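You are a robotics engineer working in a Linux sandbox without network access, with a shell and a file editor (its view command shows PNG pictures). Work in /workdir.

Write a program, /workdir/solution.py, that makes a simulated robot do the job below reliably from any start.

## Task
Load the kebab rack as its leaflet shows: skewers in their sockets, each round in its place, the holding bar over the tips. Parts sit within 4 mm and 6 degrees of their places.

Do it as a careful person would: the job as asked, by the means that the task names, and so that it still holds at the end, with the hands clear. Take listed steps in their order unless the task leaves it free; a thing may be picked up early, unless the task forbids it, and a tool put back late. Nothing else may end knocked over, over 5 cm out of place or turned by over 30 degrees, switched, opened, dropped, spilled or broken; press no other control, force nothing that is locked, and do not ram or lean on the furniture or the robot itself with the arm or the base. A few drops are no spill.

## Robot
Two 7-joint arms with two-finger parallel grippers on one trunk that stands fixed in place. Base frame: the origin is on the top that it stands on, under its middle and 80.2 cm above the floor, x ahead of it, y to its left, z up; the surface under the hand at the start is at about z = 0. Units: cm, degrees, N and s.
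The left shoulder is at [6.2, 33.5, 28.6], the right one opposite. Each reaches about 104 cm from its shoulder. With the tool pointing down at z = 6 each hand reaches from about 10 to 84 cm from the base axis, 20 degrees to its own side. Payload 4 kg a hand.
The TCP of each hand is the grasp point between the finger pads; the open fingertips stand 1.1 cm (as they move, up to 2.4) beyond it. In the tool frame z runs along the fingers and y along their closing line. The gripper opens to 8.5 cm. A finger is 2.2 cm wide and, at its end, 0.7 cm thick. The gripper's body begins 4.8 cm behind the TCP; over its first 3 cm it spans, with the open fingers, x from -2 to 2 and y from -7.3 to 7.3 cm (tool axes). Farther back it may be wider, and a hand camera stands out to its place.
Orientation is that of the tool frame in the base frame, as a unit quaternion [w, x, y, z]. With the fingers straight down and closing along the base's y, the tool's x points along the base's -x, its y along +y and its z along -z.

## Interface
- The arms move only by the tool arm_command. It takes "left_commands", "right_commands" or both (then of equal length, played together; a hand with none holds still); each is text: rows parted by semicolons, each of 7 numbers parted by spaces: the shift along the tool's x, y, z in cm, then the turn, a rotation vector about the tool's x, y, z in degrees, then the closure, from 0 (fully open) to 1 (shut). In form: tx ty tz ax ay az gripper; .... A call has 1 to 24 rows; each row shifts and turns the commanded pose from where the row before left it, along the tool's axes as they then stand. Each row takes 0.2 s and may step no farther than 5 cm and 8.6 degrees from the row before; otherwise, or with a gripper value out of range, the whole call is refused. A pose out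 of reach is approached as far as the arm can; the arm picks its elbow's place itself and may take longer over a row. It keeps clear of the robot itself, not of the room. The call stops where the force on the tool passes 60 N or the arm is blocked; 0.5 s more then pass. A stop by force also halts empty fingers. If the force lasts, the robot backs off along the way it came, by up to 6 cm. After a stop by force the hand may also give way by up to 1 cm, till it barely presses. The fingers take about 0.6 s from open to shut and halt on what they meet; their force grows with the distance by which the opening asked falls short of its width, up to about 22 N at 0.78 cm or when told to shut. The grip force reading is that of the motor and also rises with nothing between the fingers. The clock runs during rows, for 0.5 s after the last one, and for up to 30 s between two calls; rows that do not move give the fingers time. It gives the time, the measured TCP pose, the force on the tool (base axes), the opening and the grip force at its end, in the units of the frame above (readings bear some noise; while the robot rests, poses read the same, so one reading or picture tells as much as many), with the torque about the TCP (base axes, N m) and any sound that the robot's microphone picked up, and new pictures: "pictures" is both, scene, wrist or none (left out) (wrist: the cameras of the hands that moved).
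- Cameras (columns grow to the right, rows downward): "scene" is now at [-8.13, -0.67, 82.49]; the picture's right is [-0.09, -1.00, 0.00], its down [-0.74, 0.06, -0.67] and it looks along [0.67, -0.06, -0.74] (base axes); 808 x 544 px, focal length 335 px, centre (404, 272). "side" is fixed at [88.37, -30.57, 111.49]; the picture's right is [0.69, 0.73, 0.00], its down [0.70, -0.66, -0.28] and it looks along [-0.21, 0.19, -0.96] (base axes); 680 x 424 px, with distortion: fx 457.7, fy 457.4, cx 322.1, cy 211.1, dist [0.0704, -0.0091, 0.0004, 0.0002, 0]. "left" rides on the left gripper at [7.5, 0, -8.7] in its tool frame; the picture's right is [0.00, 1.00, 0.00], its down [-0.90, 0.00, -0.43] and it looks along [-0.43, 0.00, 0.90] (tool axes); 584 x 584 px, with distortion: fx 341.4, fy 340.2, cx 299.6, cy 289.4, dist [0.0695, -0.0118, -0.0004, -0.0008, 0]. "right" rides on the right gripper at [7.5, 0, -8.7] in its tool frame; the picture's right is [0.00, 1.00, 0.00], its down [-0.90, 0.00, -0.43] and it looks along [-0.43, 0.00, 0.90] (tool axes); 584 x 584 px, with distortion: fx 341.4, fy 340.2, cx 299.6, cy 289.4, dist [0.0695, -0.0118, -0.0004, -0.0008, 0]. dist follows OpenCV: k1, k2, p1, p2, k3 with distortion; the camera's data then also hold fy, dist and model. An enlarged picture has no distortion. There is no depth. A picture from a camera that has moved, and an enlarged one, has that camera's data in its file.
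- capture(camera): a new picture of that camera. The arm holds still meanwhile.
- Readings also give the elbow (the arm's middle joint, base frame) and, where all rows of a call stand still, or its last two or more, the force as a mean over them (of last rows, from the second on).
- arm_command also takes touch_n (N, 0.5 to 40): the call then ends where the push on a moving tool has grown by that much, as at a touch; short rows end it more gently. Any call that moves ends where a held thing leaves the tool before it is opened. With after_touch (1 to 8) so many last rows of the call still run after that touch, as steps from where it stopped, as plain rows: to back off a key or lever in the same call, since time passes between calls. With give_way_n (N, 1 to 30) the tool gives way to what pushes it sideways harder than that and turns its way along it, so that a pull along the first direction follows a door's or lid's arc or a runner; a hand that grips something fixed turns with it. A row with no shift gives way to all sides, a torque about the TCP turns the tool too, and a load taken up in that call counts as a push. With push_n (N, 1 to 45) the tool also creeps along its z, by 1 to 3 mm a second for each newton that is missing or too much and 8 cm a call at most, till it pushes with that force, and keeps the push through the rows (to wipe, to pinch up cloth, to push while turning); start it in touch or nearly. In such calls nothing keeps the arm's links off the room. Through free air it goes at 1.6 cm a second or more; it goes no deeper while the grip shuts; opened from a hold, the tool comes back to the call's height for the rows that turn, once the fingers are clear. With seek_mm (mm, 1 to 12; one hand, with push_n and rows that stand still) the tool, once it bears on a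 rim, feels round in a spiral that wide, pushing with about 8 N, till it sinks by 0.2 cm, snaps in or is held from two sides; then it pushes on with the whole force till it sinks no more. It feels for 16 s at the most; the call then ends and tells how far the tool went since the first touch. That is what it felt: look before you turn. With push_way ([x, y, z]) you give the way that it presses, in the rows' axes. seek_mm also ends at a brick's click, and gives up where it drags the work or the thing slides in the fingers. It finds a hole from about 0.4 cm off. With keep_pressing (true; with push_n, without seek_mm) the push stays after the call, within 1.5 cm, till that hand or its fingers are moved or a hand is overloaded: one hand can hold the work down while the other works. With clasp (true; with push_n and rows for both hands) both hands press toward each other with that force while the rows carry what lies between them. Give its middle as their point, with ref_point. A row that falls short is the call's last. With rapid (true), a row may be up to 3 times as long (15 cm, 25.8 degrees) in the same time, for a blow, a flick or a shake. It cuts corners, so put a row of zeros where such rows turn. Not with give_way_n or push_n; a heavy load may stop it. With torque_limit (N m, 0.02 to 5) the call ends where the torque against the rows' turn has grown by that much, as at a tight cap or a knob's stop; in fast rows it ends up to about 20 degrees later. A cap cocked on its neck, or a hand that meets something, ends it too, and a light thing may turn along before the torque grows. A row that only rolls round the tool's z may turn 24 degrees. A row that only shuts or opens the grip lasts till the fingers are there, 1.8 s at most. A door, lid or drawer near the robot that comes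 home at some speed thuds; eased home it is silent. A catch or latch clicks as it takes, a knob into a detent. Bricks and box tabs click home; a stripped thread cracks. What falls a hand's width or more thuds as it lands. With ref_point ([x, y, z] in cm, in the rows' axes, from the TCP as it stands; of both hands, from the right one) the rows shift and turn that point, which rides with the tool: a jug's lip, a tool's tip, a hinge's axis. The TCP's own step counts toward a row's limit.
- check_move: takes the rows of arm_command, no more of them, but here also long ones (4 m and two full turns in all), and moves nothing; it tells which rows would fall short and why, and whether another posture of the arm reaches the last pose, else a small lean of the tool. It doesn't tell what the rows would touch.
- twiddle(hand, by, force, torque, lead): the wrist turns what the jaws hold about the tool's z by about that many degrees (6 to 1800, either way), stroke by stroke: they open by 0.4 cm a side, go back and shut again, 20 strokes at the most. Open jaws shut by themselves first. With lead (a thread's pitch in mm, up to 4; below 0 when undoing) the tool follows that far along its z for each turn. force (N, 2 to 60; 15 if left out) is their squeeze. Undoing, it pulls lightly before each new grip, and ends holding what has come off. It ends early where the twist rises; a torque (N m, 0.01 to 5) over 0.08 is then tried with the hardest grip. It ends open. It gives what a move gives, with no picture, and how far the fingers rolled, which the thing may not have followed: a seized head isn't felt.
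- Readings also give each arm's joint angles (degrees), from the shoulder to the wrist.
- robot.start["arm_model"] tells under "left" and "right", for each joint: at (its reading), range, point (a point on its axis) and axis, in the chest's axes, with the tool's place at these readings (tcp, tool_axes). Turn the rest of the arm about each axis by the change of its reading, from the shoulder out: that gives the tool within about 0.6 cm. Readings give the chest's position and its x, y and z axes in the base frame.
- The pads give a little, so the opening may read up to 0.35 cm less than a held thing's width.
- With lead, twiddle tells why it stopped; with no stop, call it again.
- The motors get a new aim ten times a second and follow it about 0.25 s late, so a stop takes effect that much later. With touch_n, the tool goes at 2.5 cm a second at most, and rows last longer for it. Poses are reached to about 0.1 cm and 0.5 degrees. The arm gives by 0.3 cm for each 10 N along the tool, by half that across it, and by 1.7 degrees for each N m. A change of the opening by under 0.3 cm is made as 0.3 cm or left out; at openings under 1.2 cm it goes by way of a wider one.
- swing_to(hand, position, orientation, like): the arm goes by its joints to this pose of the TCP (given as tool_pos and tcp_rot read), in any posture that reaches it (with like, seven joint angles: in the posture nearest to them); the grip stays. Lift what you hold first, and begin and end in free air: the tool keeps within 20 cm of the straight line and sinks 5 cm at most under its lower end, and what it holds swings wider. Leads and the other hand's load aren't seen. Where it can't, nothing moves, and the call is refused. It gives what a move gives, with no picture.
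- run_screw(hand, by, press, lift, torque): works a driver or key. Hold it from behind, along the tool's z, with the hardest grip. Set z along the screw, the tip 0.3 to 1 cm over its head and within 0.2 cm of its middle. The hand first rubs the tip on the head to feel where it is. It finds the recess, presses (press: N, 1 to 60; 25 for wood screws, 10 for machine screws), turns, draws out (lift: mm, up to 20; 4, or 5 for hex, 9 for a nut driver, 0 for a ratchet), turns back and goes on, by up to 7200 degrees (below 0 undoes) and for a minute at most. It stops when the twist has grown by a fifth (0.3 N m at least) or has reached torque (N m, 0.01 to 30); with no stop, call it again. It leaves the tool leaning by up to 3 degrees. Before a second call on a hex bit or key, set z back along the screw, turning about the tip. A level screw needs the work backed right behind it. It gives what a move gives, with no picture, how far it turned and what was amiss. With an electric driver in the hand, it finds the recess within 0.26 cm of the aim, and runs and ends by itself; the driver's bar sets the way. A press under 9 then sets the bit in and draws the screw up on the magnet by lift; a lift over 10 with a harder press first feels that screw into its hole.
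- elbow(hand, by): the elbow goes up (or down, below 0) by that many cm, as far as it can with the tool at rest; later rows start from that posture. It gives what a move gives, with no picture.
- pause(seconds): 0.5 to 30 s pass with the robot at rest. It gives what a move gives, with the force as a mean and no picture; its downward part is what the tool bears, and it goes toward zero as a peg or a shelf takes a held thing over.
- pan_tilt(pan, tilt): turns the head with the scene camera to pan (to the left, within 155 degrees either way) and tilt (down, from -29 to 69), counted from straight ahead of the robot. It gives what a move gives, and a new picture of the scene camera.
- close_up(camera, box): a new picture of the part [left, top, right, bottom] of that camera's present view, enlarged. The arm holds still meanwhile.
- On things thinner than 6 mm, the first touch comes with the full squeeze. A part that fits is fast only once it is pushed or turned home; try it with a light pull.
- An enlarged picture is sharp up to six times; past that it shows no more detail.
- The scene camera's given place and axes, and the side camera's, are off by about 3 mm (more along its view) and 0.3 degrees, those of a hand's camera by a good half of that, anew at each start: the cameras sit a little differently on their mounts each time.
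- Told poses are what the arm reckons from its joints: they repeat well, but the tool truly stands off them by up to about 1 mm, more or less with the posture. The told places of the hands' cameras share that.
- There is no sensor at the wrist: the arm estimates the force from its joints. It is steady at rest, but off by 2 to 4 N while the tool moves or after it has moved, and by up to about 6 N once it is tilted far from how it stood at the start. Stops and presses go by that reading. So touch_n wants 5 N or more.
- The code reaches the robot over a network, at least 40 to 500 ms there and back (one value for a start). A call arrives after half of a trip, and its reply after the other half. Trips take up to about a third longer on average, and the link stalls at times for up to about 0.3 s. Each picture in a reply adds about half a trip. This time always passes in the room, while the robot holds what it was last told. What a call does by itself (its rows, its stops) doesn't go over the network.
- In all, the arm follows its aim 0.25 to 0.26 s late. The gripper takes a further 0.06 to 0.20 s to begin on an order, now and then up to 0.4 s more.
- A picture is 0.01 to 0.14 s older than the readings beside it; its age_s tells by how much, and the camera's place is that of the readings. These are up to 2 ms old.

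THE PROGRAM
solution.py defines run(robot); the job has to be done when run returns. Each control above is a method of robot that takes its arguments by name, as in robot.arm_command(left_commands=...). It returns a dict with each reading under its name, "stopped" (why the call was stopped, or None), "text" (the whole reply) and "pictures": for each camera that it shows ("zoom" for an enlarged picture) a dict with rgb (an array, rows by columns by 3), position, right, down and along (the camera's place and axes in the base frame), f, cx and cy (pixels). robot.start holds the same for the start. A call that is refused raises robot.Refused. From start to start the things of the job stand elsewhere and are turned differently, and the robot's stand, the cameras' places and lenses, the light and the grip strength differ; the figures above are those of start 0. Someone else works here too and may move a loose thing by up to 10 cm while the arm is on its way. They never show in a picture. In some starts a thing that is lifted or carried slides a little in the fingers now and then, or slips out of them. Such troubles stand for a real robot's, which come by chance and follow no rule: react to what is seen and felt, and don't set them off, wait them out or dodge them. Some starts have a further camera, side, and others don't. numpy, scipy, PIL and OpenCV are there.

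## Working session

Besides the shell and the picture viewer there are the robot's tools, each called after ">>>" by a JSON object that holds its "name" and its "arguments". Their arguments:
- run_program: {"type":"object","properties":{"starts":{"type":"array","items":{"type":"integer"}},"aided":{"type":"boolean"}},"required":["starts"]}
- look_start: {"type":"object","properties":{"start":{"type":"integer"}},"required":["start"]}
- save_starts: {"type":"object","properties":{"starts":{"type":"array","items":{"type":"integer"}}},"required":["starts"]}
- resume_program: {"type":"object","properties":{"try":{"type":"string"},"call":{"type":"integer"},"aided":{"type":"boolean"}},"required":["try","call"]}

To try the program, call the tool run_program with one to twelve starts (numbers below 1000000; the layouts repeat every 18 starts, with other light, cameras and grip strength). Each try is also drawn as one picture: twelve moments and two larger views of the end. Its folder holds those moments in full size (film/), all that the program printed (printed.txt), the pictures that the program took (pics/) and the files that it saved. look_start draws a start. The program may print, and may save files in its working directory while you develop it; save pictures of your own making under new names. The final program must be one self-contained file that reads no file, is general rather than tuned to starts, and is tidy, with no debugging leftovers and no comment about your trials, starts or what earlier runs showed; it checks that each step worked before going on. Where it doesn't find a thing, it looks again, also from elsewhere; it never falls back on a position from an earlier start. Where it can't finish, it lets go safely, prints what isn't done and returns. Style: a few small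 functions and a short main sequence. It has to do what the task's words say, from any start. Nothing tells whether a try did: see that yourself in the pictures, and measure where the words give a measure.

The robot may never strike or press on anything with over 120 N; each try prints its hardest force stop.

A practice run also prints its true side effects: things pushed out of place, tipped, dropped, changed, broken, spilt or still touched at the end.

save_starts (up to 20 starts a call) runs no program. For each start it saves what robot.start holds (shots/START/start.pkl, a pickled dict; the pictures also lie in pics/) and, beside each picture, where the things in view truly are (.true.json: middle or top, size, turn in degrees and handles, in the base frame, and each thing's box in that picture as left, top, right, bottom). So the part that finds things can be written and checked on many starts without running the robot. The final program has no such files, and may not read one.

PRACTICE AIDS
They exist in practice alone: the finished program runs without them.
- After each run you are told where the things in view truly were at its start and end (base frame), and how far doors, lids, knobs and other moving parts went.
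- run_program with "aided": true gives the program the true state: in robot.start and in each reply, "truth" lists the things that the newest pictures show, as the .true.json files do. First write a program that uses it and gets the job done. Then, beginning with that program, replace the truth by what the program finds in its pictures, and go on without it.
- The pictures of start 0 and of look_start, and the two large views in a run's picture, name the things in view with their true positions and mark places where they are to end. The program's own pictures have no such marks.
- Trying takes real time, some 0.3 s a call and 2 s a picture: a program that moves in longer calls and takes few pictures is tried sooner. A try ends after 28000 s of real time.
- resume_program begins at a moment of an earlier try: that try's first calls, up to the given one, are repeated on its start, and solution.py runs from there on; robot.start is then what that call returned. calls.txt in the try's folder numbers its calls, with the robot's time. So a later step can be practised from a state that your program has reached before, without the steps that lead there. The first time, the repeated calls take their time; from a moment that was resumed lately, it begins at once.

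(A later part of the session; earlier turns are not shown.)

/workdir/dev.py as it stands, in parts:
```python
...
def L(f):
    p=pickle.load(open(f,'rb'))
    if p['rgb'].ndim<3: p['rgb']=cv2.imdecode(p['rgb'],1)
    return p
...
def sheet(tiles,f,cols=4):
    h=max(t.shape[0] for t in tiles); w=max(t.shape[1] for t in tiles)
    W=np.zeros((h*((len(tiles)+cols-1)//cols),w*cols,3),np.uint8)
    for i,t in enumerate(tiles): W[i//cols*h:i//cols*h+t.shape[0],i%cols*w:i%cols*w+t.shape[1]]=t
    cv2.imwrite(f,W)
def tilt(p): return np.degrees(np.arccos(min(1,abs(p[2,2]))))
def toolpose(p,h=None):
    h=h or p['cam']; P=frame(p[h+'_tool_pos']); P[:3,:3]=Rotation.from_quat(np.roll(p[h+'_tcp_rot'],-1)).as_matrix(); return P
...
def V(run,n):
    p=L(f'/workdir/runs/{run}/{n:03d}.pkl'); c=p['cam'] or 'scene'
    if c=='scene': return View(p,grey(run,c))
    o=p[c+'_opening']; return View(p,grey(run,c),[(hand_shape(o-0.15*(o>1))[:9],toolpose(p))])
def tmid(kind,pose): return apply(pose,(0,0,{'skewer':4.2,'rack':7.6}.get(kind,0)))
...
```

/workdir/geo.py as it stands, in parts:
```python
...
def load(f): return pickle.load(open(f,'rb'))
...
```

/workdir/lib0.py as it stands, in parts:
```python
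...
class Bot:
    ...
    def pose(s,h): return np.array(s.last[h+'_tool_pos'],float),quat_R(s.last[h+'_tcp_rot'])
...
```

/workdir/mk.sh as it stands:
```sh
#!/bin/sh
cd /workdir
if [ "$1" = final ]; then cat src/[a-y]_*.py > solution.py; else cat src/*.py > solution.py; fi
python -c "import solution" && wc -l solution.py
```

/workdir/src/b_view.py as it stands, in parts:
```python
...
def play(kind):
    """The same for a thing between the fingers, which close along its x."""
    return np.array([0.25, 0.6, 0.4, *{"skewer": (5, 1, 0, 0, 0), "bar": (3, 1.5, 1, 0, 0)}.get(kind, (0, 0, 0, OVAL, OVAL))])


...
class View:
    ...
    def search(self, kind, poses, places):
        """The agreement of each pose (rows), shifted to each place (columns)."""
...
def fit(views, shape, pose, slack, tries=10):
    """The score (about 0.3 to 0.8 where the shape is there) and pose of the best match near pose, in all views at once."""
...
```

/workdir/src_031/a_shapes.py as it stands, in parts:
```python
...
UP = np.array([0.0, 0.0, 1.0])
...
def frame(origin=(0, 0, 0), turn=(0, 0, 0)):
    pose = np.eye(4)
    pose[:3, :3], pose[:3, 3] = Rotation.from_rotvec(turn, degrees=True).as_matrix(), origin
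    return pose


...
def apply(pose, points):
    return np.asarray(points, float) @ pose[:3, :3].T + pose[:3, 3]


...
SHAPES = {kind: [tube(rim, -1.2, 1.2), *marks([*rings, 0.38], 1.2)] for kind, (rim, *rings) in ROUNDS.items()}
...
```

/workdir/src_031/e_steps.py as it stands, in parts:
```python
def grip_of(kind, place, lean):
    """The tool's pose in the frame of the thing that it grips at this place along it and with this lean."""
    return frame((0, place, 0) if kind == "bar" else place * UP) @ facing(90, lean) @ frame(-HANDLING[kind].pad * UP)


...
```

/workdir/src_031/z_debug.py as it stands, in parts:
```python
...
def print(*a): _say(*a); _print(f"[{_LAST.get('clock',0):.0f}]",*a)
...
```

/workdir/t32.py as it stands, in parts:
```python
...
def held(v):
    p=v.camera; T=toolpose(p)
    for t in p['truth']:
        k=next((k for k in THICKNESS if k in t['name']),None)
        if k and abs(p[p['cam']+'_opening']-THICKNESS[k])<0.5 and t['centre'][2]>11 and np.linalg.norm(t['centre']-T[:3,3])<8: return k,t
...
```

```bash
cd /workdir && cat src/z_debug.py ed.py lg.sh dev.py st.py show.py; cat t31.py t32.py t35.py t25.py; ls; ls tries 2>/dev/null | tail -30
```

```text
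# ---------------- development only
import pickle, time, traceback
_N=[0]; _LAST={}; _T0=time.process_time()
np.set_printoptions(precision=2,suppress=True,linewidth=200)
_BRIEF=[]; _print=print; _LOG=open('log.txt','w')
def _say(*a): _print(f"[{_LAST.get('clock',0):.0f}|{_LAST.get('calls',0)}]",*a,file=_LOG,flush=True)
def print(*a): _say(*a); _print(f"[{_LAST.get('clock',0):.0f}]",*a)
class _Spy:
    def __init__(s,r): s.r=r; s.start=r.start; s.Refused=r.Refused
    def __getattr__(s,name):
        def call(**k):
            rep=getattr(s.r,name)(**k); _LAST['calls']=_LAST.get('calls',0)+1
            if 'clock' in rep: _LAST['clock']=rep['clock']; _LAST['rep']=rep
            if rep.get('pictures'):
                _LAST['truth']=rep.get('truth',[]); _N[0]+=1
                for cam,p in rep['pictures'].items():
                    o=dict(p,truth=_LAST['truth'],cam=k.get('camera'),**{q:w for q,w in _LAST['rep'].items() if q.endswith(('_pos','_rot','_opening'))}); o['rgb']=cv2.imencode('.png',p['rgb'])[1]
                    pickle.dump(o,open(f'{_N[0]:03d}.pkl','wb'))
            ex=[l for l in rep['text'].split('\n') if any(w in l for w in ('reach','sound','hear','thud','left the'))]
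            if rep.get('stopped') or ex:
                h='left' if 'left_commands' in k else 'right'
                _say('   !',name,h,rep['stopped'],ex,rep[h+'_tool_pos'],rep[h+'_ft_force'],'open',rep[h+'_opening'],np.round(rep[h+'_joint angles']))
            return rep
        return call
def _true(kind,pose):
    c=[t for t in _LAST.get('truth',[]) if kind in t['name']]
    if not c: return ''
    mid=apply(pose,(0,0,{'skewer':4.2,'rack':7.6}.get(kind,0)))
    t=min(c,key=lambda t:np.linalg.norm(t['centre']-mid))
    return f"err {mid-t['centre']} truetilt {t['tilt']}"+(f" yawerr {wrap(2*(azimuth(pose[:3,1])-t['yaw']))/2:.1f}" if kind in('bar','rack') else '')
def _tilt(p): return np.degrees(np.arccos(min(1,abs(p[2,2]))))
def _kind(shape): return next((k for k,v in SHAPES.items() if v is shape),'hole' if shape is HOLE else 'rack' if shape[0]==SHAPES['rack'][0] else 'mates').replace('held up','skewer').replace('fallen','skewer')
_depth=[0]
def _wrap(owner,name,show,quiet=False):
    f=owner[name] if isinstance(owner,dict) else getattr(owner,name)
    def g(*a,**k):
        _depth[0]+=quiet; t=time.process_time()
        try: out=f(*a,**k)
        finally: _depth[0]-=quiet
        if not _depth[0]: show(out,time.process_time()-t,*a,**k)
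        return out
    if isinstance(owner,dict): owner[name]=g
    else: setattr(owner,name,g)
G=globals()
_wrap(G,'fit',lambda o,t,v,shape,pose,*a,**k:_say(f'  fit #{_N[0]}',_kind(shape),f'{o[0]:.2f} moved',between(pose,o[1])[:3,3],f'tilt {_tilt(o[1]):.1f}',_true(_kind(shape),o[1])))
_wrap(G,'match',lambda *a,**k:None,True)
_wrap(G,'refresh',lambda *a,**k:None,True)
_wrap(G,'locate',lambda o,t,v,kind,*a,**k:_say(f'  locate #{_N[0]} {t:.0f}s',kind,f'{o[0]:.2f}',o[1][:3,3],f'tilt {_tilt(o[1]):.0f}',_true(kind,o[1])),True)
_wrap(G,'spot',lambda o,t,v,kind,*a,**k:len(v)>1 and _say(f'  spot #{_N[0]} {kind} {t:.0f}s',*[f'{s:.2f}{p[:2,3].round(1)}t{_tilt(p):.0f}'+('*' if _ok(kind,p) else '') for s,p in o]),True)
_wrap(G,'survey',lambda o,t,b,*a,**k:_say(f'survey {t:.0f}s',len(b.loose),'of',sum(b.wanted.values())))
def _ok(kind,pose): return any(kind in t['name'] and np.linalg.norm(t['centre']-apply(pose,(0,0,4.2*(kind=='skewer'))))<1.2 for t in _LAST['truth'])
_wrap(G,'make_plan',lambda p,t,*a:_say(f'PLAN {t:.0f}s',a[1].kind,a[1].pose[:3,3],'NONE') if p is None else _say(f'PLAN {t:.0f}s',p.thing.kind,p.thing.pose[:3,3],p.arm.name,'lean %.0f'%_tilt(p.grip),'h %.0f t %.0f'%(azimuth((p.thing.pose@p.twist@p.grip)[:3,1])+90,_tilt(p.thing.pose@p.twist@p.grip)),'-> %.0f'%(azimuth((a[0].rack@p.goal@p.grip)[:3,1])+90),p.goal[:3,3],'drop %.1f'%p.drop,'' if p.direct else 'PUT DOWN'))
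_wrap(G,'lower',lambda o,t,arm,goal,*a:_say('  lower',o,'off',between(goal,arm.pose@arm.load.pose)[:3,3] if arm.load else None,'F',_LAST['rep'][arm.name+'_ft_force'],'open',arm.opening,'J',np.round(_LAST['rep'][arm.name+'_joint angles'])))
_wrap(G,'nudge',lambda o,t,b,th:_say(f'  NUDGE {t:.0f}s',th.pose[:3,3],b.last_stop))
_fill=fill; _dead=set(); _make_plan=make_plan; _MIS=[0]; _survey=survey; _LIMIT=[6]
class _Skip(Exception): pass
def _state(bench,tag): pickle.dump(({k:v for k,v in vars(bench).items() if k not in('robot','arms')},[(a.pose,a.opening,a.load and tuple(a.load)) for a in bench.arms],_N[0]),open(f'{tag}{_N[0]:03d}.st','wb'))
def _plain(bench,tag):
    l=bench.loose; bench.loose=[tuple(t) for t in l]; _state(bench,tag); bench.loose=l
def make_plan(bench,thing,slot):
    _MIS[0]+=1; _plain(bench,'plan')
    if _MIS[0]>_LIMIT[0]: raise _Skip
    return _make_plan(bench,thing,slot)
def survey(bench,kinds):
    _plain(bench,'survey'); _survey(bench,kinds)
def fill(bench,kind,slot):
    _MIS[0]=0
    if kind!='skewer' and (slot[1,3] in _dead or kind=='bar' and _dead): return
    try: _fill(bench,kind,slot); _say('DONE',kind)
    except _Skip:
        print('SKIP',kind); _dead.add(slot[1,3]); bench.wanted[kind]-=1
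        for t in sorted((t for t in bench.loose if t.kind==kind),key=lambda t:apart(t.pose,bench.rack))[:len([t for t in bench.loose if t.kind==kind])-bench.wanted[kind]]:
            bench.forget(t); bench.fixtures.append(apply(t.pose,surface(SHAPES[kind])))
_run=run
def run(robot):
    try: _run(_Spy(robot))
    except Exception: _say(traceback.format_exc()); print(traceback.format_exc()[-300:])
    _say('cpu',round(time.process_time()-_T0))
def sub(p,*pairs):
    p='/workdir/src/'+p; s=open(p).read()
    for a,b in pairs:
        assert s.count(a)==1,(p,a,s.count(a))
        s=s.replace(a,b)
    open(p,'w').write(s)
def cut(p,a,b,new):
    p='/workdir/src/'+p; s=open(p).read(); i=s.index(a); j=s.index(b,i+1) if b else len(s)
    open(p,'w').write(s[:i]+new+s[j:])
#!/bin/sh
# lg.sh run from to
cat runs/$1/log.txt | sed -e 's/; the commanded pose.*\] \[\([0-9]*\.[0-9]*, [-0-9.]*, [-0-9.]*\] \[\)/ [\1/' -e 's/the force on the tool changed by as much as was asked/TOUCH/' -e 's/arm_command //' -e 's/  */ /g' -e 's/\[ /[/g' | awk -F'[[|]' -v a=$2 -v b=$3 '$2>=a && $2<=b' | cut -c1-190
import pickle,glob,cv2,numpy as np,time,json
exec(''.join(open(f).read() for f in sorted(glob.glob('/workdir/src/[a-y]_*.py'))))
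np.set_printoptions(precision=2,suppress=True,linewidth=160)
def L(f):
    p=pickle.load(open(f,'rb'))
    if p['rgb'].ndim<3: p['rgb']=cv2.imdecode(p['rgb'],1)
    return p
def draw(v,items,crop=None,size=440,label=''):
    im=v.camera['rgb'][:,:,::-1]
    uvs=[v.project(apply(pose,v.visible(shape,pose,v.hiding)[0])) for shape,pose in items]
    allv=np.vstack(uvs) if uvs else np.zeros((0,2))
    if crop is None:
        if len(allv)==0: allv=np.array([[0,0],im.shape[1::-1]])
        c=(allv.min(0)+allv.max(0))/2; h=max((allv.max(0)-allv.min(0)).max()/2*1.25,20); crop=(c[0]-h,c[1]-h,2*h,2*h)
    s=size/crop[2]
    M=np.array([[s,0,-(crop[0]-.5)*s-.5],[0,s,-(crop[1]-.5)*s-.5]])
    out=cv2.warpAffine(im,M,(size,int(crop[3]*s)),flags=cv2.INTER_CUBIC)
    for k,uv in enumerate(uvs):
        for p in (uv-crop[:2])*s-.5: cv2.circle(out,(int(p[0]*16),int(p[1]*16)),18,[(0,0,255),(0,255,0),(255,0,255)][k%3],-1,cv2.LINE_AA,4)
    cv2.putText(out,label,(3,14),0,0.45,(0,255,255),1,cv2.LINE_AA)
    return out
def sheet(tiles,f,cols=4):
    h=max(t.shape[0] for t in tiles); w=max(t.shape[1] for t in tiles)
    W=np.zeros((h*((len(tiles)+cols-1)//cols),w*cols,3),np.uint8)
    for i,t in enumerate(tiles): W[i//cols*h:i//cols*h+t.shape[0],i%cols*w:i%cols*w+t.shape[1]]=t
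    cv2.imwrite(f,W)
def tilt(p): return np.degrees(np.arccos(min(1,abs(p[2,2]))))
def toolpose(p,h=None):
    h=h or p['cam']; P=frame(p[h+'_tool_pos']); P[:3,:3]=Rotation.from_quat(np.roll(p[h+'_tcp_rot'],-1)).as_matrix(); return P
def handview(p):
    o=p[p['cam']+'_opening']; return View(p,[(hand_shape(o-0.15*(o>1))[:9],toolpose(p))])
def truerack(run):
    for f in sorted(glob.glob(f'/workdir/runs/{run}/*.pkl')):
        for t in pickle.load(open(f,'rb'))['truth']:
            if t['name']=='kebab rack': return outward(frame((*t['centre'][:2],0),(t['yaw']-90)*UP))
def loaded(p,rack):
    sh=list(SHAPES['rack'])
    for kind,slot in SLOTS:
        c=apply(rack@slot,(0,0,4.2*(kind=='skewer')))
        if any(kind in t['name'] and np.linalg.norm(t['centre']-c)<0.6 for t in p['truth']):
            sh+=[(x,y+slot[1,3],*s,lo+slot[2,3],hi+slot[2,3]) for x,y,*s,lo,hi in SHAPES[kind]]
    return sh
_G={}
def grey(run,cam):
    if (run,cam) not in _G:
        px=cv2.imread(sorted(glob.glob(f'/workdir/runs/*_{run.split("_")[1]}/pics/000_{cam}.png'))[0])[:,:,::-1].reshape(-1,3)+.5; _G[run,cam]=np.float32(np.median(px/px[:,1:2],0))
    return _G[run,cam]
def V(run,n):
    p=L(f'/workdir/runs/{run}/{n:03d}.pkl'); c=p['cam'] or 'scene'
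    if c=='scene': return View(p,grey(run,c))
    o=p[c+'_opening']; return View(p,grey(run,c),[(hand_shape(o-0.15*(o>1))[:9],toolpose(p))])
def tmid(kind,pose): return apply(pose,(0,0,{'skewer':4.2,'rack':7.6}.get(kind,0)))
def terr(v,kind,pose):
    c=[t for t in v.camera['truth'] if kind in t['name']]
    if not c: return np.full(3,99.),None
    t=min(c,key=lambda t:np.linalg.norm(t['centre']-tmid(kind,pose))); return tmid(kind,pose)-t['centre'],t.get('tilt')
def skpose(t,flip=0):
    a=np.radians(t['yaw']-90+180*flip); tl=np.radians(t['tilt'])
    z=np.array([np.cos(a)*np.sin(tl),np.sin(a)*np.sin(tl),np.cos(tl)]); x=unit(np.cross(UP,z)); P=np.eye(4)
    P[:3,:3]=np.c_[x,np.cross(z,x),z]; P[:3,3]=np.array(t['centre'])-4.2*z; return P
def lyingin(v): return [t for t in v.camera['truth'] if 'skewer' in t['name'] and t['tilt']>40 and t['centre'][2]<6]
def known(v,run,but=None):
    """shapes and poses of the things at their ordinary places, from the truth"""
    out=[]; rack=truerack(run)
    for t in v.camera['truth']:
        c=np.array(t['centre'],float); nm=t['name']
        if nm=='kebab rack': rack=outward(frame((*c[:2],0),(t['yaw']-90)*UP))
        if but is not None and np.linalg.norm(c-but)<0.8: continue
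        if 'skewer' in nm and t['tilt']<5 and c[2]<8: out.append((SHAPES['held up'],frame(c-4.2*UP)))
        elif 'round' in nm and t['tilt']%180<5 and c[2]<3.5: out.append((SHAPES[nm.split()[0]],frame(c)))
        elif 'bar' in nm and t['tilt']<5 and c[2]<5: out.append((SHAPES['bar'],frame(c,(t['yaw']-90)*UP)))
    return out,rack,loaded(v.camera,rack)
PAIRS=[('024_start127',12,11),('024_start127',14,13),('024_start127',28,27),('024_start127',30,29),('024_start127',19,18),
('024_start13',12,11),('024_start13',14,13),('024_start13',25,24),('024_start13',27,26),('024_start13',32,31),('024_start13',34,33),('024_start13',37,36),('024_start13',39,38),('024_start13',47,46),('024_start13',49,48),('024_start13',51,50),('024_start13',55,54),
('024_start24',12,11),('024_start24',14,13),('024_start24',16,15),('024_start24',18,17),('024_start24',33,32),('024_start24',35,34),('024_start24',37,36),
('024_start35',12,11),('024_start35',14,13),('024_start35',25,24),('024_start35',42,41)]
import sys,glob,re,numpy as np
from collections import defaultdict
S=defaultdict(list); R=defaultdict(list)
for f in sorted(glob.glob(f'runs/{sys.argv[1]}_*/log.txt')):
    kind=None;n=0;live=False
    for l in open(f):
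        m=re.search(r'PLAN \d+s (\w+)',l)
        if m: kind=m[1] if m[1] in('skewer','bar') else 'round'
        m=re.search(r'fit #\d+ rack ([-\d.]+)',l)
        if m: R[kind].append(float(m[1]))
        if ' mates ' in l: n=0;live=True
        if live and 'TOUCH' in l or live and 'as much as was asked' in l: n+=1
        if ' lower ' in l: S[kind].append(n); live=False
for k,v in S.items(): print(k,len(v),'touches',np.bincount(v),'rack score',np.percentile(R[k],[0,10,50,100]))
import sys
from dev import *
d=sys.argv[1]; ims=[]
for n in sys.argv[3:]:
    p=L(f'runs/{d}/{int(n):03d}.pkl'); im=p['rgb'][:,:,::-1].copy(); cv2.putText(im,n,(4,16),0,0.6,(0,255,255),1,cv2.LINE_AA); ims.append(im)
sheet(ims,'v/show.png',int(sys.argv[2]))
"""where do held things truly sit in the fingers (per picture)?"""
from dev import *
import sys
for run in sorted(glob.glob(f'runs/{sys.argv[1]}_*')):
    out=[]; last=None
    for f in sorted(glob.glob(run+'/*.pkl')):
        p=pickle.load(open(f,'rb')); c=p['cam']
        if c not in('left','right'): continue
        T=toolpose(p,c)
        for t in p['truth']:
            k=next((k for k in THICKNESS if k in t['name']),None)
            if k and abs(p[c+'_opening']-THICKNESS[k])<0.5 and t['centre'][2]>9 and T[2,3]>15:
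                r=apply(np.linalg.inv(T),t['centre'])
                if np.linalg.norm(r)<(9 if k=='skewer' else 4) and abs(r[1])<0.6:
                    s=f"{k[:2]}{r[0]:.1f},{r[2]:.1f}t{min(t['tilt'],180-t['tilt'])}"
                    if s!=last: out.append(s)
                    last=s
    print(run[5:],' '.join(out))
from dev import *
import re
def held(v):
    p=v.camera; T=toolpose(p)
    for t in p['truth']:
        k=next((k for k in THICKNESS if k in t['name']),None)
        if k and abs(p[p['cam']+'_opening']-THICKNESS[k])<0.5 and t['centre'][2]>11 and np.linalg.norm(t['centre']-T[:3,3])<8: return k,t
def prior(run,n):
    f=[f for f in sorted(glob.glob(f'runs/{run}/plan*.st')) if int(f[-6:-3])<n][-1]; return pickle.load(open(f,'rb'))[0]
if __name__=='__main__':
  T=[]
  for run,n in (('031_start182',29),('031_start183',35),('031_start183',52),('031_start187',35),('031_start187',67),('031_start187',94)):
    v=V(run,n); rack=truerack(run); st=prior(run,n); sh=st['loaded']; k,t=held(v); v.hiding.append((SHAPES[k],frame(t['centre'])))
    for name,p0 in (('prior',st['rack']),('true',rack)):
        s,p=fit([v],sh,p0,slack('rack',p0)); e=between(rack,p); e0=between(rack,p0)
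        print(run,n,name,e0[:3,3],round(azimuth(e0[:3,0]),1),'->',round(s,2),e[:3,3],round(azimuth(e[:3,0]),1))
    pts,ways=v.visible(sh,p,v.hiding); off,clear,_,sup,nor=v.pull(pts,ways,p,2.5)
    im=cv2.resize(v.camera['rgb'][:,:,::-1],None,fx=2,fy=2,interpolation=cv2.INTER_CUBIC); uv=v.project(apply(p,pts))*2-.5
    for q,s_,c in zip(uv,sup,clear): cv2.circle(im,tuple(int(x) for x in q),2,(0,255,0) if s_*c>0.3 else (0,0,255) if s_*c<-0.1 else (255,0,0),-1)
    T.append(im[:760,360:940])
  sheet(T[:3]+T[3:],'v/show.png',3)
"""review of rounds: level vs tipped"""
from t32 import *
import sys,dev
C=[]
for run in sorted(glob.glob('runs/031_*')+glob.glob('runs/025_*')):
    run=run[5:]
    for l in open(f'runs/{run}/log.txt'):
        m=re.search(r'locate #(\d+) \d+s (corn|onion|zucchini|sausage) (\S+) \[([^\]]*)\] tilt (\d+) err \[([^\]]*)\] truetilt (\d+)',l)
        if m: C.append((run,int(m[1]),m[2],float(m[3]),np.array(m[4].split(),float)-np.array(m[6].split(),float),int(m[5]),int(m[7])))
C=[c for i,c in enumerate(C) if c[5]>1 or c[3]<0.36 or i%8==0]
for run,n,kind,s0,c,t0,tt in C[int(sys.argv[1])::2]:
    views=[V(run,n),V(run,n-1)]; rack=truerack(run); st=prior(run,n)
    for v in views: v.hiding.append((st['loaded'],rack))
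    A=attitudes(kind); near=c+(0.7,-0.4,0); t=time.time()
    s1,p1=locate(views,kind,[p for p in A if lies_level(p)],near,3); s2,p2=locate(views,kind,[A[0]]+[p for p in A if not lies_level(p)],near,3)
    print(run[4:],n,kind[:3],f'was {s0:.2f} t{t0} true t{tt} | level {s1:.2f} t{tilt(p1):.0f}',(p1[:3,3]-c).round(1),f'| any {s2:.2f} t{tilt(p2):.0f}',(p2[:3,3]-c).round(1),f'tint {max(v.tint(kind,p1) for v in views):.2f} {time.time()-t:.0f}s',flush=True)
from dev import *
import sys
WALL=[block(-5.5,5.5,-14.5,14.5,1.5,1.5,1.5)]
part=int(sys.argv[1])
for run,a,b in PAIRS[part::2]:
    vs=[V(run,a),V(run,b)]
    ts=[t for t in lyingin(vs[0]) if vs[0].shows(np.array([t['centre']],float),vs[0].hiding)[0]]
    kn,rack,ld=known(vs[0],run)
    for v in vs:
        for s,p in kn+[(ld+WALL,rack)]: v.discount(s,p)
    places=apply(rack,grid(21,50,.5)+[2,0,0])
    t0=time.time(); SURE['skewer']=0.2
    f=spot(vs,'skewer',attitudes('skewer'),places)
    def d(s,p):
        e,tl=terr(vs[0],'skewer',p)
        return f'*{s:.2f} {e} dt{np.degrees(np.arccos(p[2,2]))-tl:.0f}' if np.linalg.norm(e)<2 else f'{s:.2f}{p[:2,3].round(0)}'
    print(run[4:],a,len(ts),f'{time.time()-t0:.0f}s',*[d(*o) for o in sorted(f,key=first,reverse=True)][:4],flush=True)
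dev.py
ed.py
fake.py
geo.py
lg.sh
lib0.py
log.txt
logstat.py
mk.sh
mock.py
mock2.py
mont.py
old
pics
rs.py
runs
shots
show.py
solution.py
src
src_031
st.py
start0
t1.py
t10.py
t11.py
t12.py
t13.py
t14.py
t15.py
t16.py
t17.py
t18.py
t19.py
t2.py
t20.py
t21.py
t22.py
t23.py
t24.py
t25.py
t26.py
t27.py
t28.py
t3.py
t30.py
t31.py
t32.py
t33.py
t34.py
t35.py
t36.py
t4.py
t5.py
t6.py
t7.py
t8.py
t9.py
tab.py
v
x_drop.py
x_resume.py
```

```bash
cd /workdir && cat mock.py mock2.py; cat t30.py; cat rs.py; cat x_drop.py
```

```text
"""kinematic mock: real planner and sequencing, perfect vision"""
import dev,sys
from dev import *
class World:
    class Refused(Exception): pass
    def __init__(s,n):
        s.start=pickle.load(open(f'shots/{n}/start.pkl','rb')); T={}
        for f in glob.glob(f'shots/{n}/pics/*.true.json')+glob.glob(f'shots/{100+(n-100)%18}/pics/*.true.json'):
            for t in json.load(open(f))['things']:
                if 'centre' in t: T[t['name'],tuple(np.round(t['centre'][:2]))]=t
        s.things=[]; s.calls=0; s.rows=0
        for (name,_),t in T.items():
            k=next((k for k in ['rack','bar','skewer',*ROUNDS] if k in name),None); c=t['centre']
            if k=='rack': s.rack=outward(frame((*c[:2],0),(t['yaw']-90)*UP))
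            elif k: s.things.append([k,frame((*c[:2],{'skewer':3.6,'bar':2.6}.get(k,2.2)),(t['yaw']-90)*UP)])
        s.pose={h:toolpose(s.start,h) for h in('left','right')}; s.open={h:8.5 for h in s.pose}; s.held={h:None for h in s.pose}
    def reply(s,**k):
        s.calls+=1; r=dict(stopped=None,**k)
        for h,p in s.pose.items(): r[h+'_tool_pos']=p[:3,3]; r[h+'_tcp_rot']=np.roll(Rotation.from_matrix(p[:3,:3]).as_quat(),1); r[h+'_opening']=s.open[h]
        return r
    def swing_to(s,hand,position,orientation,like):
        s.pose[hand]=toolpose({'x_tool_pos':position,'x_tcp_rot':orientation},'x'); return s.reply()
    def arm_command(s,**k):
        key=[q for q in k if q.endswith('commands')][0]; h=key[:-9]
        for row in k[key].split(';'):
            v=np.array(row.split(),float); assert np.linalg.norm(v[:3])<=5 and np.linalg.norm(v[3:6])<=8.6,row; s.rows+=1
            s.pose[h]=s.pose[h]@frame(v[:3],v[3:6]); w=8.5*(1-v[6])
            if s.held[h]:
                t,rel=s.held[h]; t[1]=s.pose[h]@rel
                if w>0.1: s.held[h]=None; s.settle(t)
            if w<0.1 and not s.held[h]:
                t=min(s.things,key=lambda t:distance(SHAPES[t[0]],t[1],apply(s.pose[h],(0,0,1.3))[None])[0]); s.held[h]=(t,between(s.pose[h],t[1]))
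            s.open[h]=THICKNESS[s.held[h][0][0]] if s.held[h] else w
        return s.reply()
    def settle(s,t):
        for k,slot in SLOTS:
            g=s.rack@slot
            if k==t[0] and apart(g,t[1])<0.4 and -0.3<t[1][2,3]-g[2,3]<6.5 and not any(np.allclose(o[1],g) for o in s.things): t[1]=g; t.append('in'); return
        t[1]=raised(t[1],HANDLING[t[0]].lying[2,3]-t[1][2,3])
    def capture(s,camera): return {'pictures':{camera:None}}
    def close_up(s,camera,box): return {'pictures':{'zoom':None}}
W=[None]
class MV:
    def __init__(s,*a): s.hiding=[]
    def shows(s,p,h): return np.ones(len(p),bool)
    def discount(s,*a): pass
    def box(s,p): return [0,0,1,1]
def align(p,ref,kind):
    if kind=='bar': return max((p@frame(turn=(0,f,0))@spin(a) for a in(0,180) for f in (0,180)),key=lambda q:np.trace(q[:3,:3].T@ref[:3,:3]))
    return max((p@frame(turn=(0,f,0))@spin(a) for a in range(0,360,2) for f in((0,) if kind=='skewer' else(0,180))),key=lambda q:np.trace(q[:3,:3].T@ref[:3,:3]))
def mfit(views,shape,pose,*a,**k):
    kind=next((k for k,v in SHAPES.items() if v is shape),'rack').replace('held up','skewer').replace('fallen','skewer')
    if shape is HOLE or kind=='rack': return 0.6,pose
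    t=min((t for t in W[0].things if t[0]==kind),key=lambda t:np.linalg.norm((t[1]-pose)[:3,3]))
    return (0.6,align(t[1],pose,kind)) if np.linalg.norm((t[1]-pose)[:3,3])<3 else (0,pose)
def mspot(views,kind,poses,places): return [(0.6,W[0].rack)] if kind=='rack' else [(0.6,t[1]) for t in W[0].things if t[0]==kind and len(t)==2]
def mboard(b):
    b.board=W[0].rack@frame((0.5,0,0)); b.half=np.array([18.5,45]); note_clutter(b,RealView(W[0].start['pictures']['scene'],white(W[0],'scene')))
RealView=View
dev.View=MV; dev.fit=mfit; dev.spot=mspot; dev.find_board=mboard; dev.match=lambda v,k,p:mfit(v,SHAPES[k],p)
dev.locate=lambda v,k,poses,near,reach: mfit(v,SHAPES[k],frame(near*(1-UP))@poses[0])
if __name__=='__main__':
    for n in map(int,sys.argv[1:]):
        W[0]=w=World(n); t=time.time(); dev.run(w); print(n,sum(len(t)==3 for t in w.things),'of',len(w.things),'calls',w.calls,'rows',w.rows,f'{time.time()-t:.0f}s',flush=True)
"""random dropped poses: does the planner get them into the slot?"""
from mock import *
import io,contextlib
def trial(seed,want):
    rng=np.random.default_rng(seed); W[0]=w=World(int(rng.integers(18)))
    b=Bench(w)
    for a in b.arms: a.go_home()
    mboard(b); b.rack=w.rack
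    i={'skewer':rng.integers(3),'round':rng.integers(3,12),'bar':12}[want]
    for kind,slot in SLOTS[:i+1]:
        t=min((t for t in w.things if t[0]==kind and len(t)==2),key=lambda t:apart(t[1],w.rack)); src=t[1]
        if kind=='skewer': b.fixtures.append(apply(src,surface(SHAPES['held up'][4:])))
        if slot is not SLOTS[i][1]: t[1]=w.rack@slot; t.append('in'); b.add(kind,slot)
    b.loose=[Thing(*o) for o in w.things if len(o)==2 and o is not t]; pts=b.obstacles(None,w.rack,70); pts=pts[pts[:,2]>2.25]
    for _ in range(999):
        f=rng.uniform(0.2,1); c=(1-f)*src[:3,3]+f*(w.rack@slot)[:3,3]+rng.normal(0,3,3); c[2]=0
        if kind=='skewer': p=frame(c+2.4*UP)@spin(rng.uniform(0,360))@frame(turn=(96.7,0,0))
        elif kind=='bar': p=frame(c+1.4*UP)@spin(azimuth(w.rack[:3,0])+rng.normal(0,15))
        else: p=frame(c+2.2*UP) if rng.random()<0.55 else frame(c+(1+ROUNDS[kind][0])*UP)@spin(rng.uniform(0,360))@frame(turn=(90,0,0))
        body=apply(p,surface(SHAPES[kind])); fl=b.floor(body)
        if fl.min()<1: continue
        p=raised(p,{1:0,1.4:0.4}[fl.max()] if fl.min()==fl.max() else (1.2 if kind!='skewer' else 0.7))
        if distance(SHAPES[kind],p,pts).min()>0.02: break
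    t[1]=p; b.loose.append(Thing(kind,p)); b.last_stop=c; b.wanted[kind]=1; keep=[o for o in w.things if o[0]==kind and len(o)==2 and o is not t]
    for o in keep: o[0]='x'+kind
    b.fixtures+=[apply(o.pose,surface(resting(*o))) for o in b.loose[:-1] if o.kind==kind]; b.loose=[o for o in b.loose[:-1] if o.kind!=kind]+b.loose[-1:]
    w.things=[o for o in w.things if o[0][0]!='x']
    plans=[]; mp=dev.make_plan
    def spy(*a):
        if len(plans)>4: raise KeyboardInterrupt
        plans.append(None); q=mp(*a); plans[-1]=q and f"{q.thing.kind[:3]}{'>' if q.direct else 'v'}{tilt(q.grip):.0f}"; return q
    dev.make_plan=spy; out=io.StringIO(); t0=time.time()
    try:
        with contextlib.redirect_stdout(out): dev.fill(b,kind,slot)
    except (Mishap,KeyboardInterrupt): pass
    dev.make_plan=mp; rel=between(w.rack,p)
    print(seed,'OK ' if len(t)==3 else 'BAD',kind,'slot',i,rel[:3,3].round(1),f't{tilt(p):.0f} az{azimuth(rel[:3,2] if tilt(p)>5 else rel[:3,0]):.0f}',plans,f'{time.time()-t0:.0f}s',set(out.getvalue().replace('Trying again: ','').split('\n')[:-1]) or '',flush=True)
for seed in eval(sys.argv[2]): trial(seed,sys.argv[1])
from mock import *
f=sorted(glob.glob('runs/029_start161/plan*.st'))[int(sys.argv[1])]
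st,arms,n=pickle.load(open(f,'rb')); W[0]=w=World(17); b=Bench(w); st.pop('dice',None); vars(b).update(st); b.loose=[Thing(*t) for t in b.loose]
for a in b.arms: a.go_home()
th=b.loose[0]; b.forget(th); p=th.pose; th=b.note("bar",p@frame(turn=(0,np.degrees(np.arctan(p[2,0]/p[2,2])),0))); b.forget(th); print(th.pose.round(2), b.rack[:3,3])
for m,s in shifts(b,th): print(round(m,2),s.round(1))
for sh in (0,-8):
  t=Thing('bar',frame((0,sh,0))@th.pose)
  for hold in HANDLING['bar'].grips[:1]+HANDLING['bar'].odd_grips:
    print(sh,hold,[[round(float(e),2) for e,_ in grasps(b,a,t,grip_of('bar',*hold))] for a in b.arms])
"""rs.py RUN KIND NTH DROPS SEED: builds a practice solution.py that resumes RUN before the NTH plan of KIND; prints the call number"""
import sys,re,base64,zlib
from dev import *
run,kind,nth,drops,seed=sys.argv[1:6]; slots=int(sys.argv[6]) if len(sys.argv)>6 else 1
lines=[l for l in open(f'runs/{run}/log.txt') if 'PLAN' in l or 'DONE' in l]; files=sorted(glob.glob(f'runs/{run}/plan*.st'))
plans=[l for l in lines if 'PLAN' in l]; line=[l for l in plans if re.search(r'PLAN \d+s '+kind,l)][int(nth)]
import os
done=int(os.environ.get('DONE',0))+sum('DONE' in l for l in lines[:lines.index(line)]); call=int(re.match(r'\[\d+\|(\d+)\]',line)[1])
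st,arms,n=pickle.load(open(files[plans.index(line)],'rb')); st.pop('dice',None)
if len(st['fixtures'][0])==0: st['fixtures']=st['fixtures'][1:]
s0=pickle.load(open('shots/0/start.pkl','rb'))
data=dict(st=st,done=done,arms=[a[:2] for a in arms],grey={c:grey(run,c) for c in('left','right','scene')},extra={k:s0[k] for k in('arm_model','chest position')})
blob=base64.b64encode(zlib.compress(pickle.dumps(data))).decode()
src=''.join(open(f).read() for f in sorted(glob.glob('src/*.py')))
open('solution.py','w').write(src+f'''
import base64,zlib
_D=pickle.loads(zlib.decompress(base64.b64decode("{blob}"))); _DROPS=[{drops}]; _RNG=np.random.default_rng({seed}); _SLOTS={slots}
'''+open('x_resume.py').read())
print(run,'call',call,line[:90])

# practice only: lets things go on the way, to rehearse the recovery
_DROP=[None]; _RNG=[None]; _TODO=[0]
_Spy_get=_Spy.__getattr__
def _get(s,name):
    call=_Spy_get(s,name)
    def c2(**k):
        if name=='arm_command' and _DROP[0]:
            key=[q for q in k if q.endswith('commands')][0]; rows=k[key].split('; '); w=_DROP[0]; _DROP[0]=None
            n=int(_RNG[0].integers(min(3,len(rows)-1),len(rows))); rows=rows[:n+3]
            k[key]='; '.join(r if i<n else ' '.join(r.split()[:6]+[str(1-w/8.5)]) for i,r in enumerate(rows))
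            rep=call(**k); h=key.split('_')[0]; print('DROPPED at',rep[h+'_tool_pos']); return dict(rep,stopped='dropped',**{h+'_opening':0.0})
        return call(**k)
    return c2
_Spy.__getattr__=_get
_place=place; _fill2=fill
def place(bench,plan,slot):
    if _TODO[0]: _DROP[0]=THICKNESS[plan.thing.kind]+1.2; _TODO[0]=0
    _place(bench,plan,slot)
def fill(bench,kind,slot):
    if _RNG[0] is None: _RNG[0]=np.random.default_rng(int(abs(bench.board[0,3])*1000))
    i=[s is slot for _,s in SLOTS].index(True)
    if i not in SEQ: return
    _TODO[0]=SEQ[i]; _fill2(bench,kind,slot)
SEQ={0:1,1:1,2:0,3:1,4:1,5:1}
```

```bash
cd /workdir && ./mk.sh && python - <<'E'
from dev import *
T=[]
for run,n in (('031_start185',11),('031_start180',11),('031_start181',23),('031_start184',17)):
    for k in (n,n+1):
        p=L(f'runs/{run}/{k:03d}.pkl'); im=cv2.resize(p['rgb'][:,:,::-1],(400,400)); cv2.putText(im,f'{run} {k}',(4,16),0,0.5,(0,255,255),1); T.append(im)
sheet(T,'v/show.png',4)
E
python t31.py 031 2>/dev/null | cut -c1-600; sh lg.sh 031_start185 0 400 | head -50
```

```text
1220 solution.py
031_start173 sk-0.8,4.7t0 sk-0.8,4.7t1 sk-0.8,4.4t0 sk-0.8,4.5t1 co-0.2,2.1t0 on-0.1,2.2t0 zu-0.4,2.8t8 sa-0.7,2.7t0 co-0.3,2.1t0 sa-0.6,2.6t0 zu-0.5,2.6t0 sa-0.1,2.2t9 on-0.2,2.2t0 on-0.3,2.3t0 ba-0.2,2.3t0
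031_start175 sk-0.1,4.4t0 sk-0.1,4.5t0 sk0.3,4.4t0 sk0.5,4.4t0 co-0.6,2.5t1 on-0.3,2.2t0 on-0.2,2.3t0 zu-0.2,2.3t0 zu-0.3,2.4t0 sa-0.4,2.3t0 co-0.4,2.2t0 sa-0.4,2.3t2 sa-0.5,2.3t2 zu-0.4,2.2t0 sa-0.4,2.2t0 on-0.1,2.2t0 ba0.1,1.9t0 ba0.0,1.9t0
031_start176 sk-0.5,4.0t0 sk-0.4,4.0t0 sk-0.6,3.9t0 sk-0.0,4.0t0 co-0.5,2.5t0 co-0.5,2.6t0 on-0.4,2.2t0 zu-0.6,2.5t0 zu-0.6,2.6t0 sa-0.4,2.4t0 co-0.4,2.5t0 sa-0.3,2.5t0 zu-0.1,2.4t10 sa-0.3,2.2t0 sa-0.3,2.3t0 on-0.6,2.5t0 ba-0.1,1.7t0 ba-0.0,1.6t0
031_start180 sk0.2,7.0t18 sk0.3,7.0t18
031_start181 sk0.0,3.9t0 sk0.2,4.0t0 sk0.1,4.0t0 sk0.5,6.6t5
031_start182 sk0.2,4.1t0 sk0.2,4.0t0 sk0.1,4.0t0 co-0.2,2.2t0 co-0.2,2.2t1 on-0.3,2.2t0 on-0.4,2.2t0 zu-0.3,1.9t0 sa-0.3,2.0t0 sa-0.2,2.0t0 co-0.2,2.0t0 sa-0.2,2.1t0 zu-0.1,2.2t0 sa-0.4,2.2t0 sa-0.4,2.1t0 on-0.2,2.4t9 ba0.3,1.3t0
031_start183 sk0.2,4.0t0 sk0.3,4.1t0 sk0.3,4.2t0 sk0.1,4.3t0 co-0.2,2.1t0 on-0.1,2.1t0 on-0.3,2.2t0 zu-0.1,2.4t10 zu-0.1,2.2t0 sa-0.1,2.2t7 sa-0.3,2.2t0 co-0.3,2.3t0 sa-0.2,2.2t0 zu0.2,2.2t8 zu-0.2,2.3t6 sa-0.3,2.1t0 on-0.3,2.3t0 ba0.2,1.7t0
031_start184 sk0.2,4.0t0 sk1.4,6.3t16 sk1.4,6.3t14 sk1.5,6.2t17
031_start185 sk1.1,6.2t12
031_start186 sk-0.1,4.3t0 sk0.0,4.2t0 sk0.0,4.3t0 co-0.5,2.3t0 on-0.1,2.0t0 zu-0.5,1.9t0 zu-0.6,2.0t0 sa-0.5,2.0t0 co-0.4,2.0t7 co-0.3,2.1t7 sa-0.3,2.1t0 zu-0.4,2.3t0 zu-0.4,2.2t0 sa-0.4,2.1t8 on-0.5,2.4t1 on-0.5,2.4t0 ba-0.2,1.8t0 ba-0.1,1.8t0
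031_start187 sk-0.6,4.0t0 sk-0.6,3.9t0 sk-0.0,4.1t0 sk0.1,4.1t0 sk0.0,4.1t0 co-0.5,2.1t0 on-0.1,2.1t1 on-0.2,2.5t0 zu-0.3,2.7t13 zu-0.3,2.6t13 sa-0.2,2.4t2 co-0.2,2.3t0 co-0.2,2.4t0 sa-0.4,2.1t0 sa-0.3,2.2t0 zu-0.2,2.4t0 sa-0.1,2.2t0 on-0.4,2.0t0 ba0.0,1.6t0
031_start188 sk0.0,4.1t0 sk0.1,4.1t0 sk-0.0,4.1t0 co-0.2,2.0t0 on-0.3,1.9t1 on-0.3,1.9t0 zu-0.3,2.1t0 sa-0.5,2.1t0 co-0.3,1.9t0 zu-0.5,2.4t0 zu-0.4,2.3t0 sa-0.1,2.0t0
[37|12] locate #7 1s rack 0.59 [58.5 13.12 -0.13] tilt 0 err [-0. 0.12 -0.13] truetilt 0 yawerr 0.2
[37|12] fit #7 rack 0.40 moved [-0. 0. 0.] tilt 0.0 err [-0. 0.12 -0.13] truetilt 0 yawerr 0.2
[37|12] survey 97s 13 of 13
[37|12] PLAN 4s skewer [66.96 35.6 3.6 ] left lean 0 h 60 t 0 -> 260 [0. -7. 4.2] drop 0.0 
[75|16] locate #9 3s skewer 0.57 [67.48 35.79 3.31] tilt 0 err [-0.02 -0.21 -0.29] truetilt 0
[83|19] fit #10 skewer 0.47 moved [0.01 -0.01 -0.31] tilt 0.0 err [-0.02 -0.22 -0.31] truetilt 0
[93|25] fit #12 skewer 0.07 moved [-0. -0.37 -0.04] tilt 0.9 err [0.13 1.56 2.07] truetilt 12
[93|25] fit #12 skewer 0.07 moved [0.01 0.12 2.4 ] tilt 8.9 err [-0.09 0.41 4.46] truetilt 12
[93|25] Trying again: the skewer can't be made out in the fingers.
[95|26] Trying again: there is no room to put the skewer down.
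[102|27] Trying again: there is no room to put the skewer down.
[102|27] Trying again: there is no room to put the skewer down.
[102|27] Trying again: there is no room to put the skewer down.
[102|27] Trying again: there is no room to put the skewer down.
[102|27] Trying again: there is no room to put the skewer down.
[102|27] Trying again: there is no room to put the skewer down.
[102|27] Trying again: there is no room to put the skewer down.
[102|27] Trying again: there is no room to put the skewer down.
[102|27] Trying again: there is no room to put the skewer down.
[102|27] Trying again: there is no room to put the skewer down.
[102|27] Stopped, as the skewer could not be placed. Not placed: skewer, skewer, skewer, corn, onion, zucchini, sausage, corn, sausage, zucchini, sausage, onion, bar
[102|27] cpu 182
```

View /workdir/v/show.png

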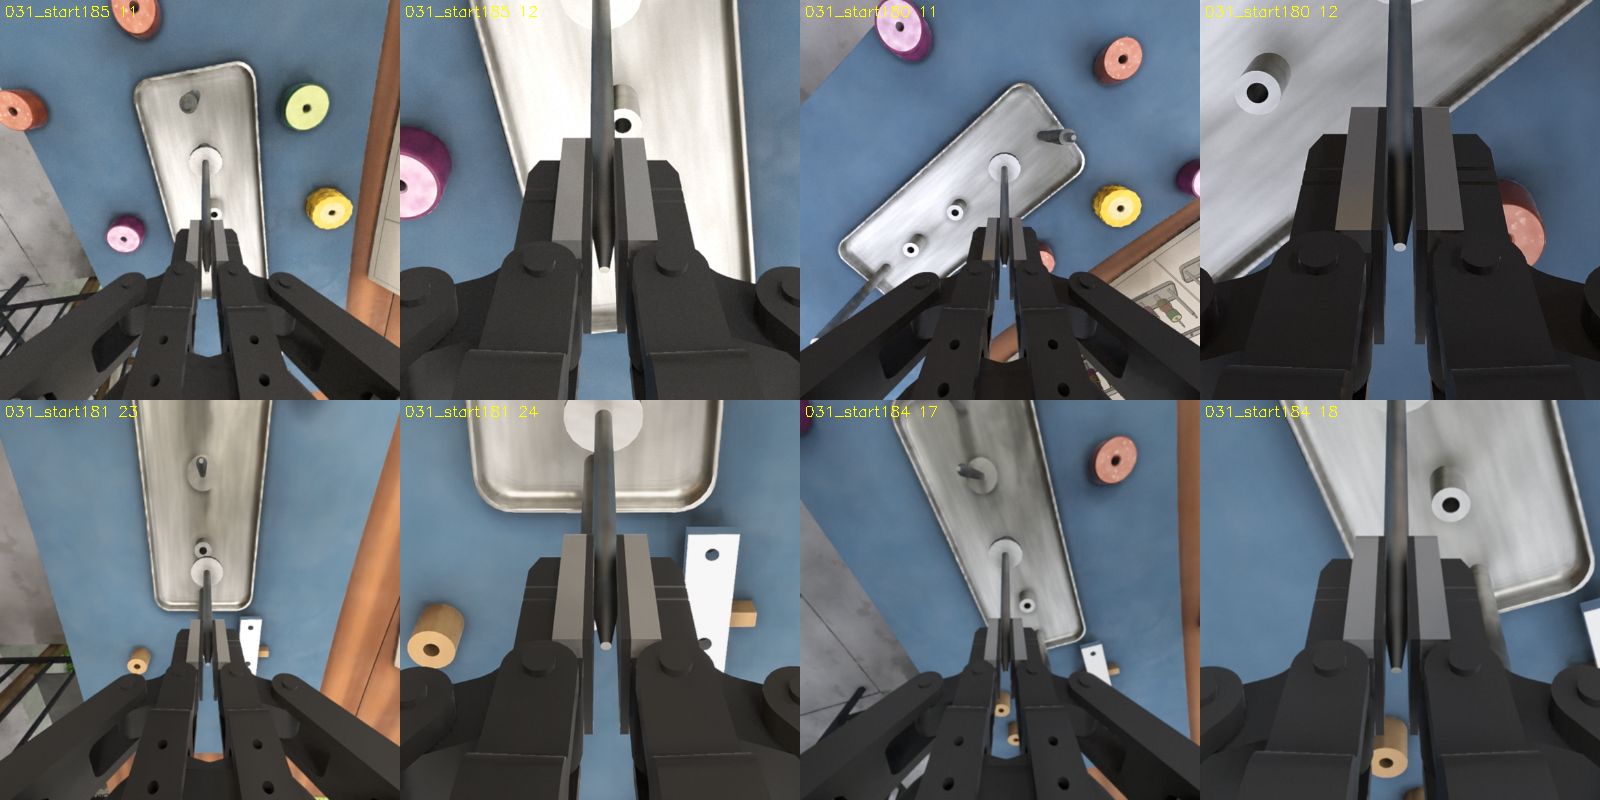

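```bash
cd /workdir && cat > t37.py <<'E'
"""held skewer in the full view: narrow and wide fits"""
from t32 import *
import sys
C=[]
for run in sorted(glob.glob('runs/031_*')):
    run=run[5:]; last=None
    for l in open(f'runs/{run}/log.txt'):
        m=re.search(r'PLAN \d+s (\w+).* lean (\d+)',l)
        if m: kind,lean=m[1],int(m[2])
        m=re.search(r'fit #(\d+) skewer',l)
        if m and int(m[1])!=last:
            last=int(m[1]); p=pickle.load(open(f'runs/{run}/{last:03d}.pkl','rb'))
            if p[p['cam']+'_opening']<1 and p['f']>400: C.append((run,last-1,lean))
for run,n,lean in C[int(sys.argv[1])::2]:
    v=V(run,n); T=toolpose(v.camera); h=held(v)
    if not h: print(run,n,'no truth'); continue
    if lean>30: continue
    L_=np.degrees(np.arcsin(T[2,0])); pose=T@np.linalg.inv(grip_of('skewer',7.4,L_))
    out=[]
    for name,p0,sl in (('narrow',pose,play('skewer')),('wide',pose@frame(-1.2*UP),np.array([0.1,2,1.6,14,0.5,0,0,0]))):
        t=time.time(); s,p=fit([v],SHAPES['skewer'],p0,sl,tries=30)
        out.append(f"{name} {s:.2f} {(tmid('skewer',p)-h[1]['centre']).round(1)} t{tilt(p):.0f}")
    print(run[9:],n,f"true t{h[1]['tilt']} z{apply(np.linalg.inv(T),h[1]['centre'])[2]:.1f}",*out,f'{time.time()-t:.1f}s',flush=True)
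E
export OMP_NUM_THREADS=1; (python t37.py 0 > v/a.txt & python t37.py 1 > v/b.txt; wait); cat v/a.txt v/b.txt | sort
```

```text
173 11 true t0 z4.7 narrow 0.39 [-0.2  0.3  0.7] t7 wide 0.36 [ 0.6 -0.4  0.5] t10 0.4s
173 17 true t0 z4.4 narrow 0.36 [-0.2  0.3  0.5] t6 wide 0.36 [-0.3  0.4  0.1] t7 0.4s
173 23 true t1 z4.5 narrow 0.36 [ 0.2 -0.7  0.7] t9 wide 0.36 [ 0.2 -0.7  0.5] t11 0.4s
175 11 true t0 z4.4 narrow 0.41 [0.  0.  0.6] t4 wide 0.41 [0.  0.  0.6] t4 0.4s
175 17 true t0 z4.4 narrow 0.44 [-0.  -0.3  0.4] t0 wide 0.43 [-0.  -0.3  0.4] t0 0.4s
175 23 true t0 z4.4 narrow 0.45 [-0.1 -0.1  0.7] t4 wide 0.42 [-0.1 -0.1  0.7] t4 0.3s
176 11 true t0 z4.0 narrow 0.38 [-0.3  0.3 -0. ] t8 wide 0.30 [ 0.5 -0.4 -0.5] t11 0.4s
176 17 true t0 z3.9 narrow 0.35 [-0.3  0.3  0.1] t8 wide 0.37 [-0.3  0.3  0.1] t7 0.4s
176 23 true t0 z4.0 narrow 0.30 [ 0.  -0.2  0.3] t1 wide 0.30 [-0.2 -0.9 -0.4] t15 0.4s
180 11 true t18 z7.0 narrow 0.02 [-2.2  1.9  3.3] t9 wide 0.48 [ 0.1 -0.1  0.2] t18 0.4s
181 11 true t0 z3.9 narrow 0.36 [-0.1  0.3  0. ] t3 wide 0.15 [-0.5 -0.4 -0.9] t15 0.4s
181 17 true t0 z4.0 narrow 0.47 [-0.1  0.5  0.1] t6 wide 0.31 [-0.5 -0.5 -1. ] t16 0.3s
181 23 true t5 z6.6 narrow 0.19 [-0.3 -0.8  1.6] t4 wide 0.46 [-0.3  0.1 -0.1] t5 0.4s
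182 11 true t0 z4.1 narrow 0.39 [0.2 0.4 0.2] t6 wide 0.32 [0.3 0.3 0.1] t6 0.4s
182 17 true t0 z4.0 narrow 0.41 [ 0.2  0.3 -0.2] t1 wide 0.33 [0.3 0.9 0.2] t13 0.4s
182 23 true t0 z4.0 narrow 0.31 [ 0.1  0.2 -0.2] t1 wide 0.22 [ 0.1 -0.  -0.5] t6 0.3s
183 11 true t0 z4.0 narrow 0.52 [0.1 0.3 0.1] t0 wide 0.50 [0.1 0.3 0.1] t0 0.4s
183 17 true t0 z4.1 narrow 0.44 [0.1 0.5 0.4] t6 wide 0.34 [0.1 0.2 0.2] t1 0.4s
183 23 true t0 z4.2 narrow 0.49 [-0.1  0.3  0.1] t0 wide 0.39 [-0.1  0.5  0.5] t6 0.4s
184 11 true t0 z4.0 narrow 0.36 [0.2 0.4 0.3] t6 wide 0.29 [-0.4 -0.4 -1.1] t16 0.4s
184 17 true t16 z6.3 narrow 0.05 [1.  2.3 2.8] t3 wide 0.16 [-0.6 -1.5  0.3] t12 0.4s
184 19 true t14 z6.3 narrow 0.07 [0.2 0.5 3.4] t3 wide 0.32 [0.2 0.3 0.1] t17 0.4s
184 21 true t17 z6.2 narrow 0.07 [0.6 1.5 2.8] t7 wide 0.11 [-0.5 -1.6 -0.8] t11 0.4s
185 11 true t12 z6.2 narrow 0.01 [0.3 2.4 2.5] t4 wide 0.29 [-0.2 -0.7 -0.6] t6 0.4s
186 11 true t0 z4.3 narrow 0.44 [-0.1 -0.   0.2] t1 wide 0.44 [-0.1  0.2  0.5] t6 0.4s
186 17 true t0 z4.2 narrow 0.40 [ 0.1 -0.   0.3] t0 wide 0.39 [ 0.1 -0.   0.2] t0 0.4s
186 23 true t0 z4.3 narrow 0.41 [-0.1  0.2  0.5] t5 wide 0.40 [-0.1  0.2  0.5] t5 0.4s
187 11 true t0 z4.0 narrow 0.25 [-0.1 -0.5 -0. ] t7 wide 0.13 [-0.1 -0.6 -0.2] t10 0.4s
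187 17 true t0 z4.1 narrow 0.40 [-0.1  0.2  0.2] t3 wide 0.30 [-0.4 -0.5 -1.2] t16 0.4s
187 23 true t0 z4.1 narrow 0.44 [-0.1  0.1  0. ] t1 wide 0.32 [-0.1  0.2  0.3] t3 0.4s
188 11 true t0 z4.1 narrow 0.50 [-0.1  0.1  0.1] t0 wide 0.48 [-0.1  0.1  0.1] t0 0.4s
188 50 true t0 z4.1 narrow 0.51 [-0.1  0.   0.2] t1 wide 0.42 [-0.2  0.2  0.5] t5 0.4s
```

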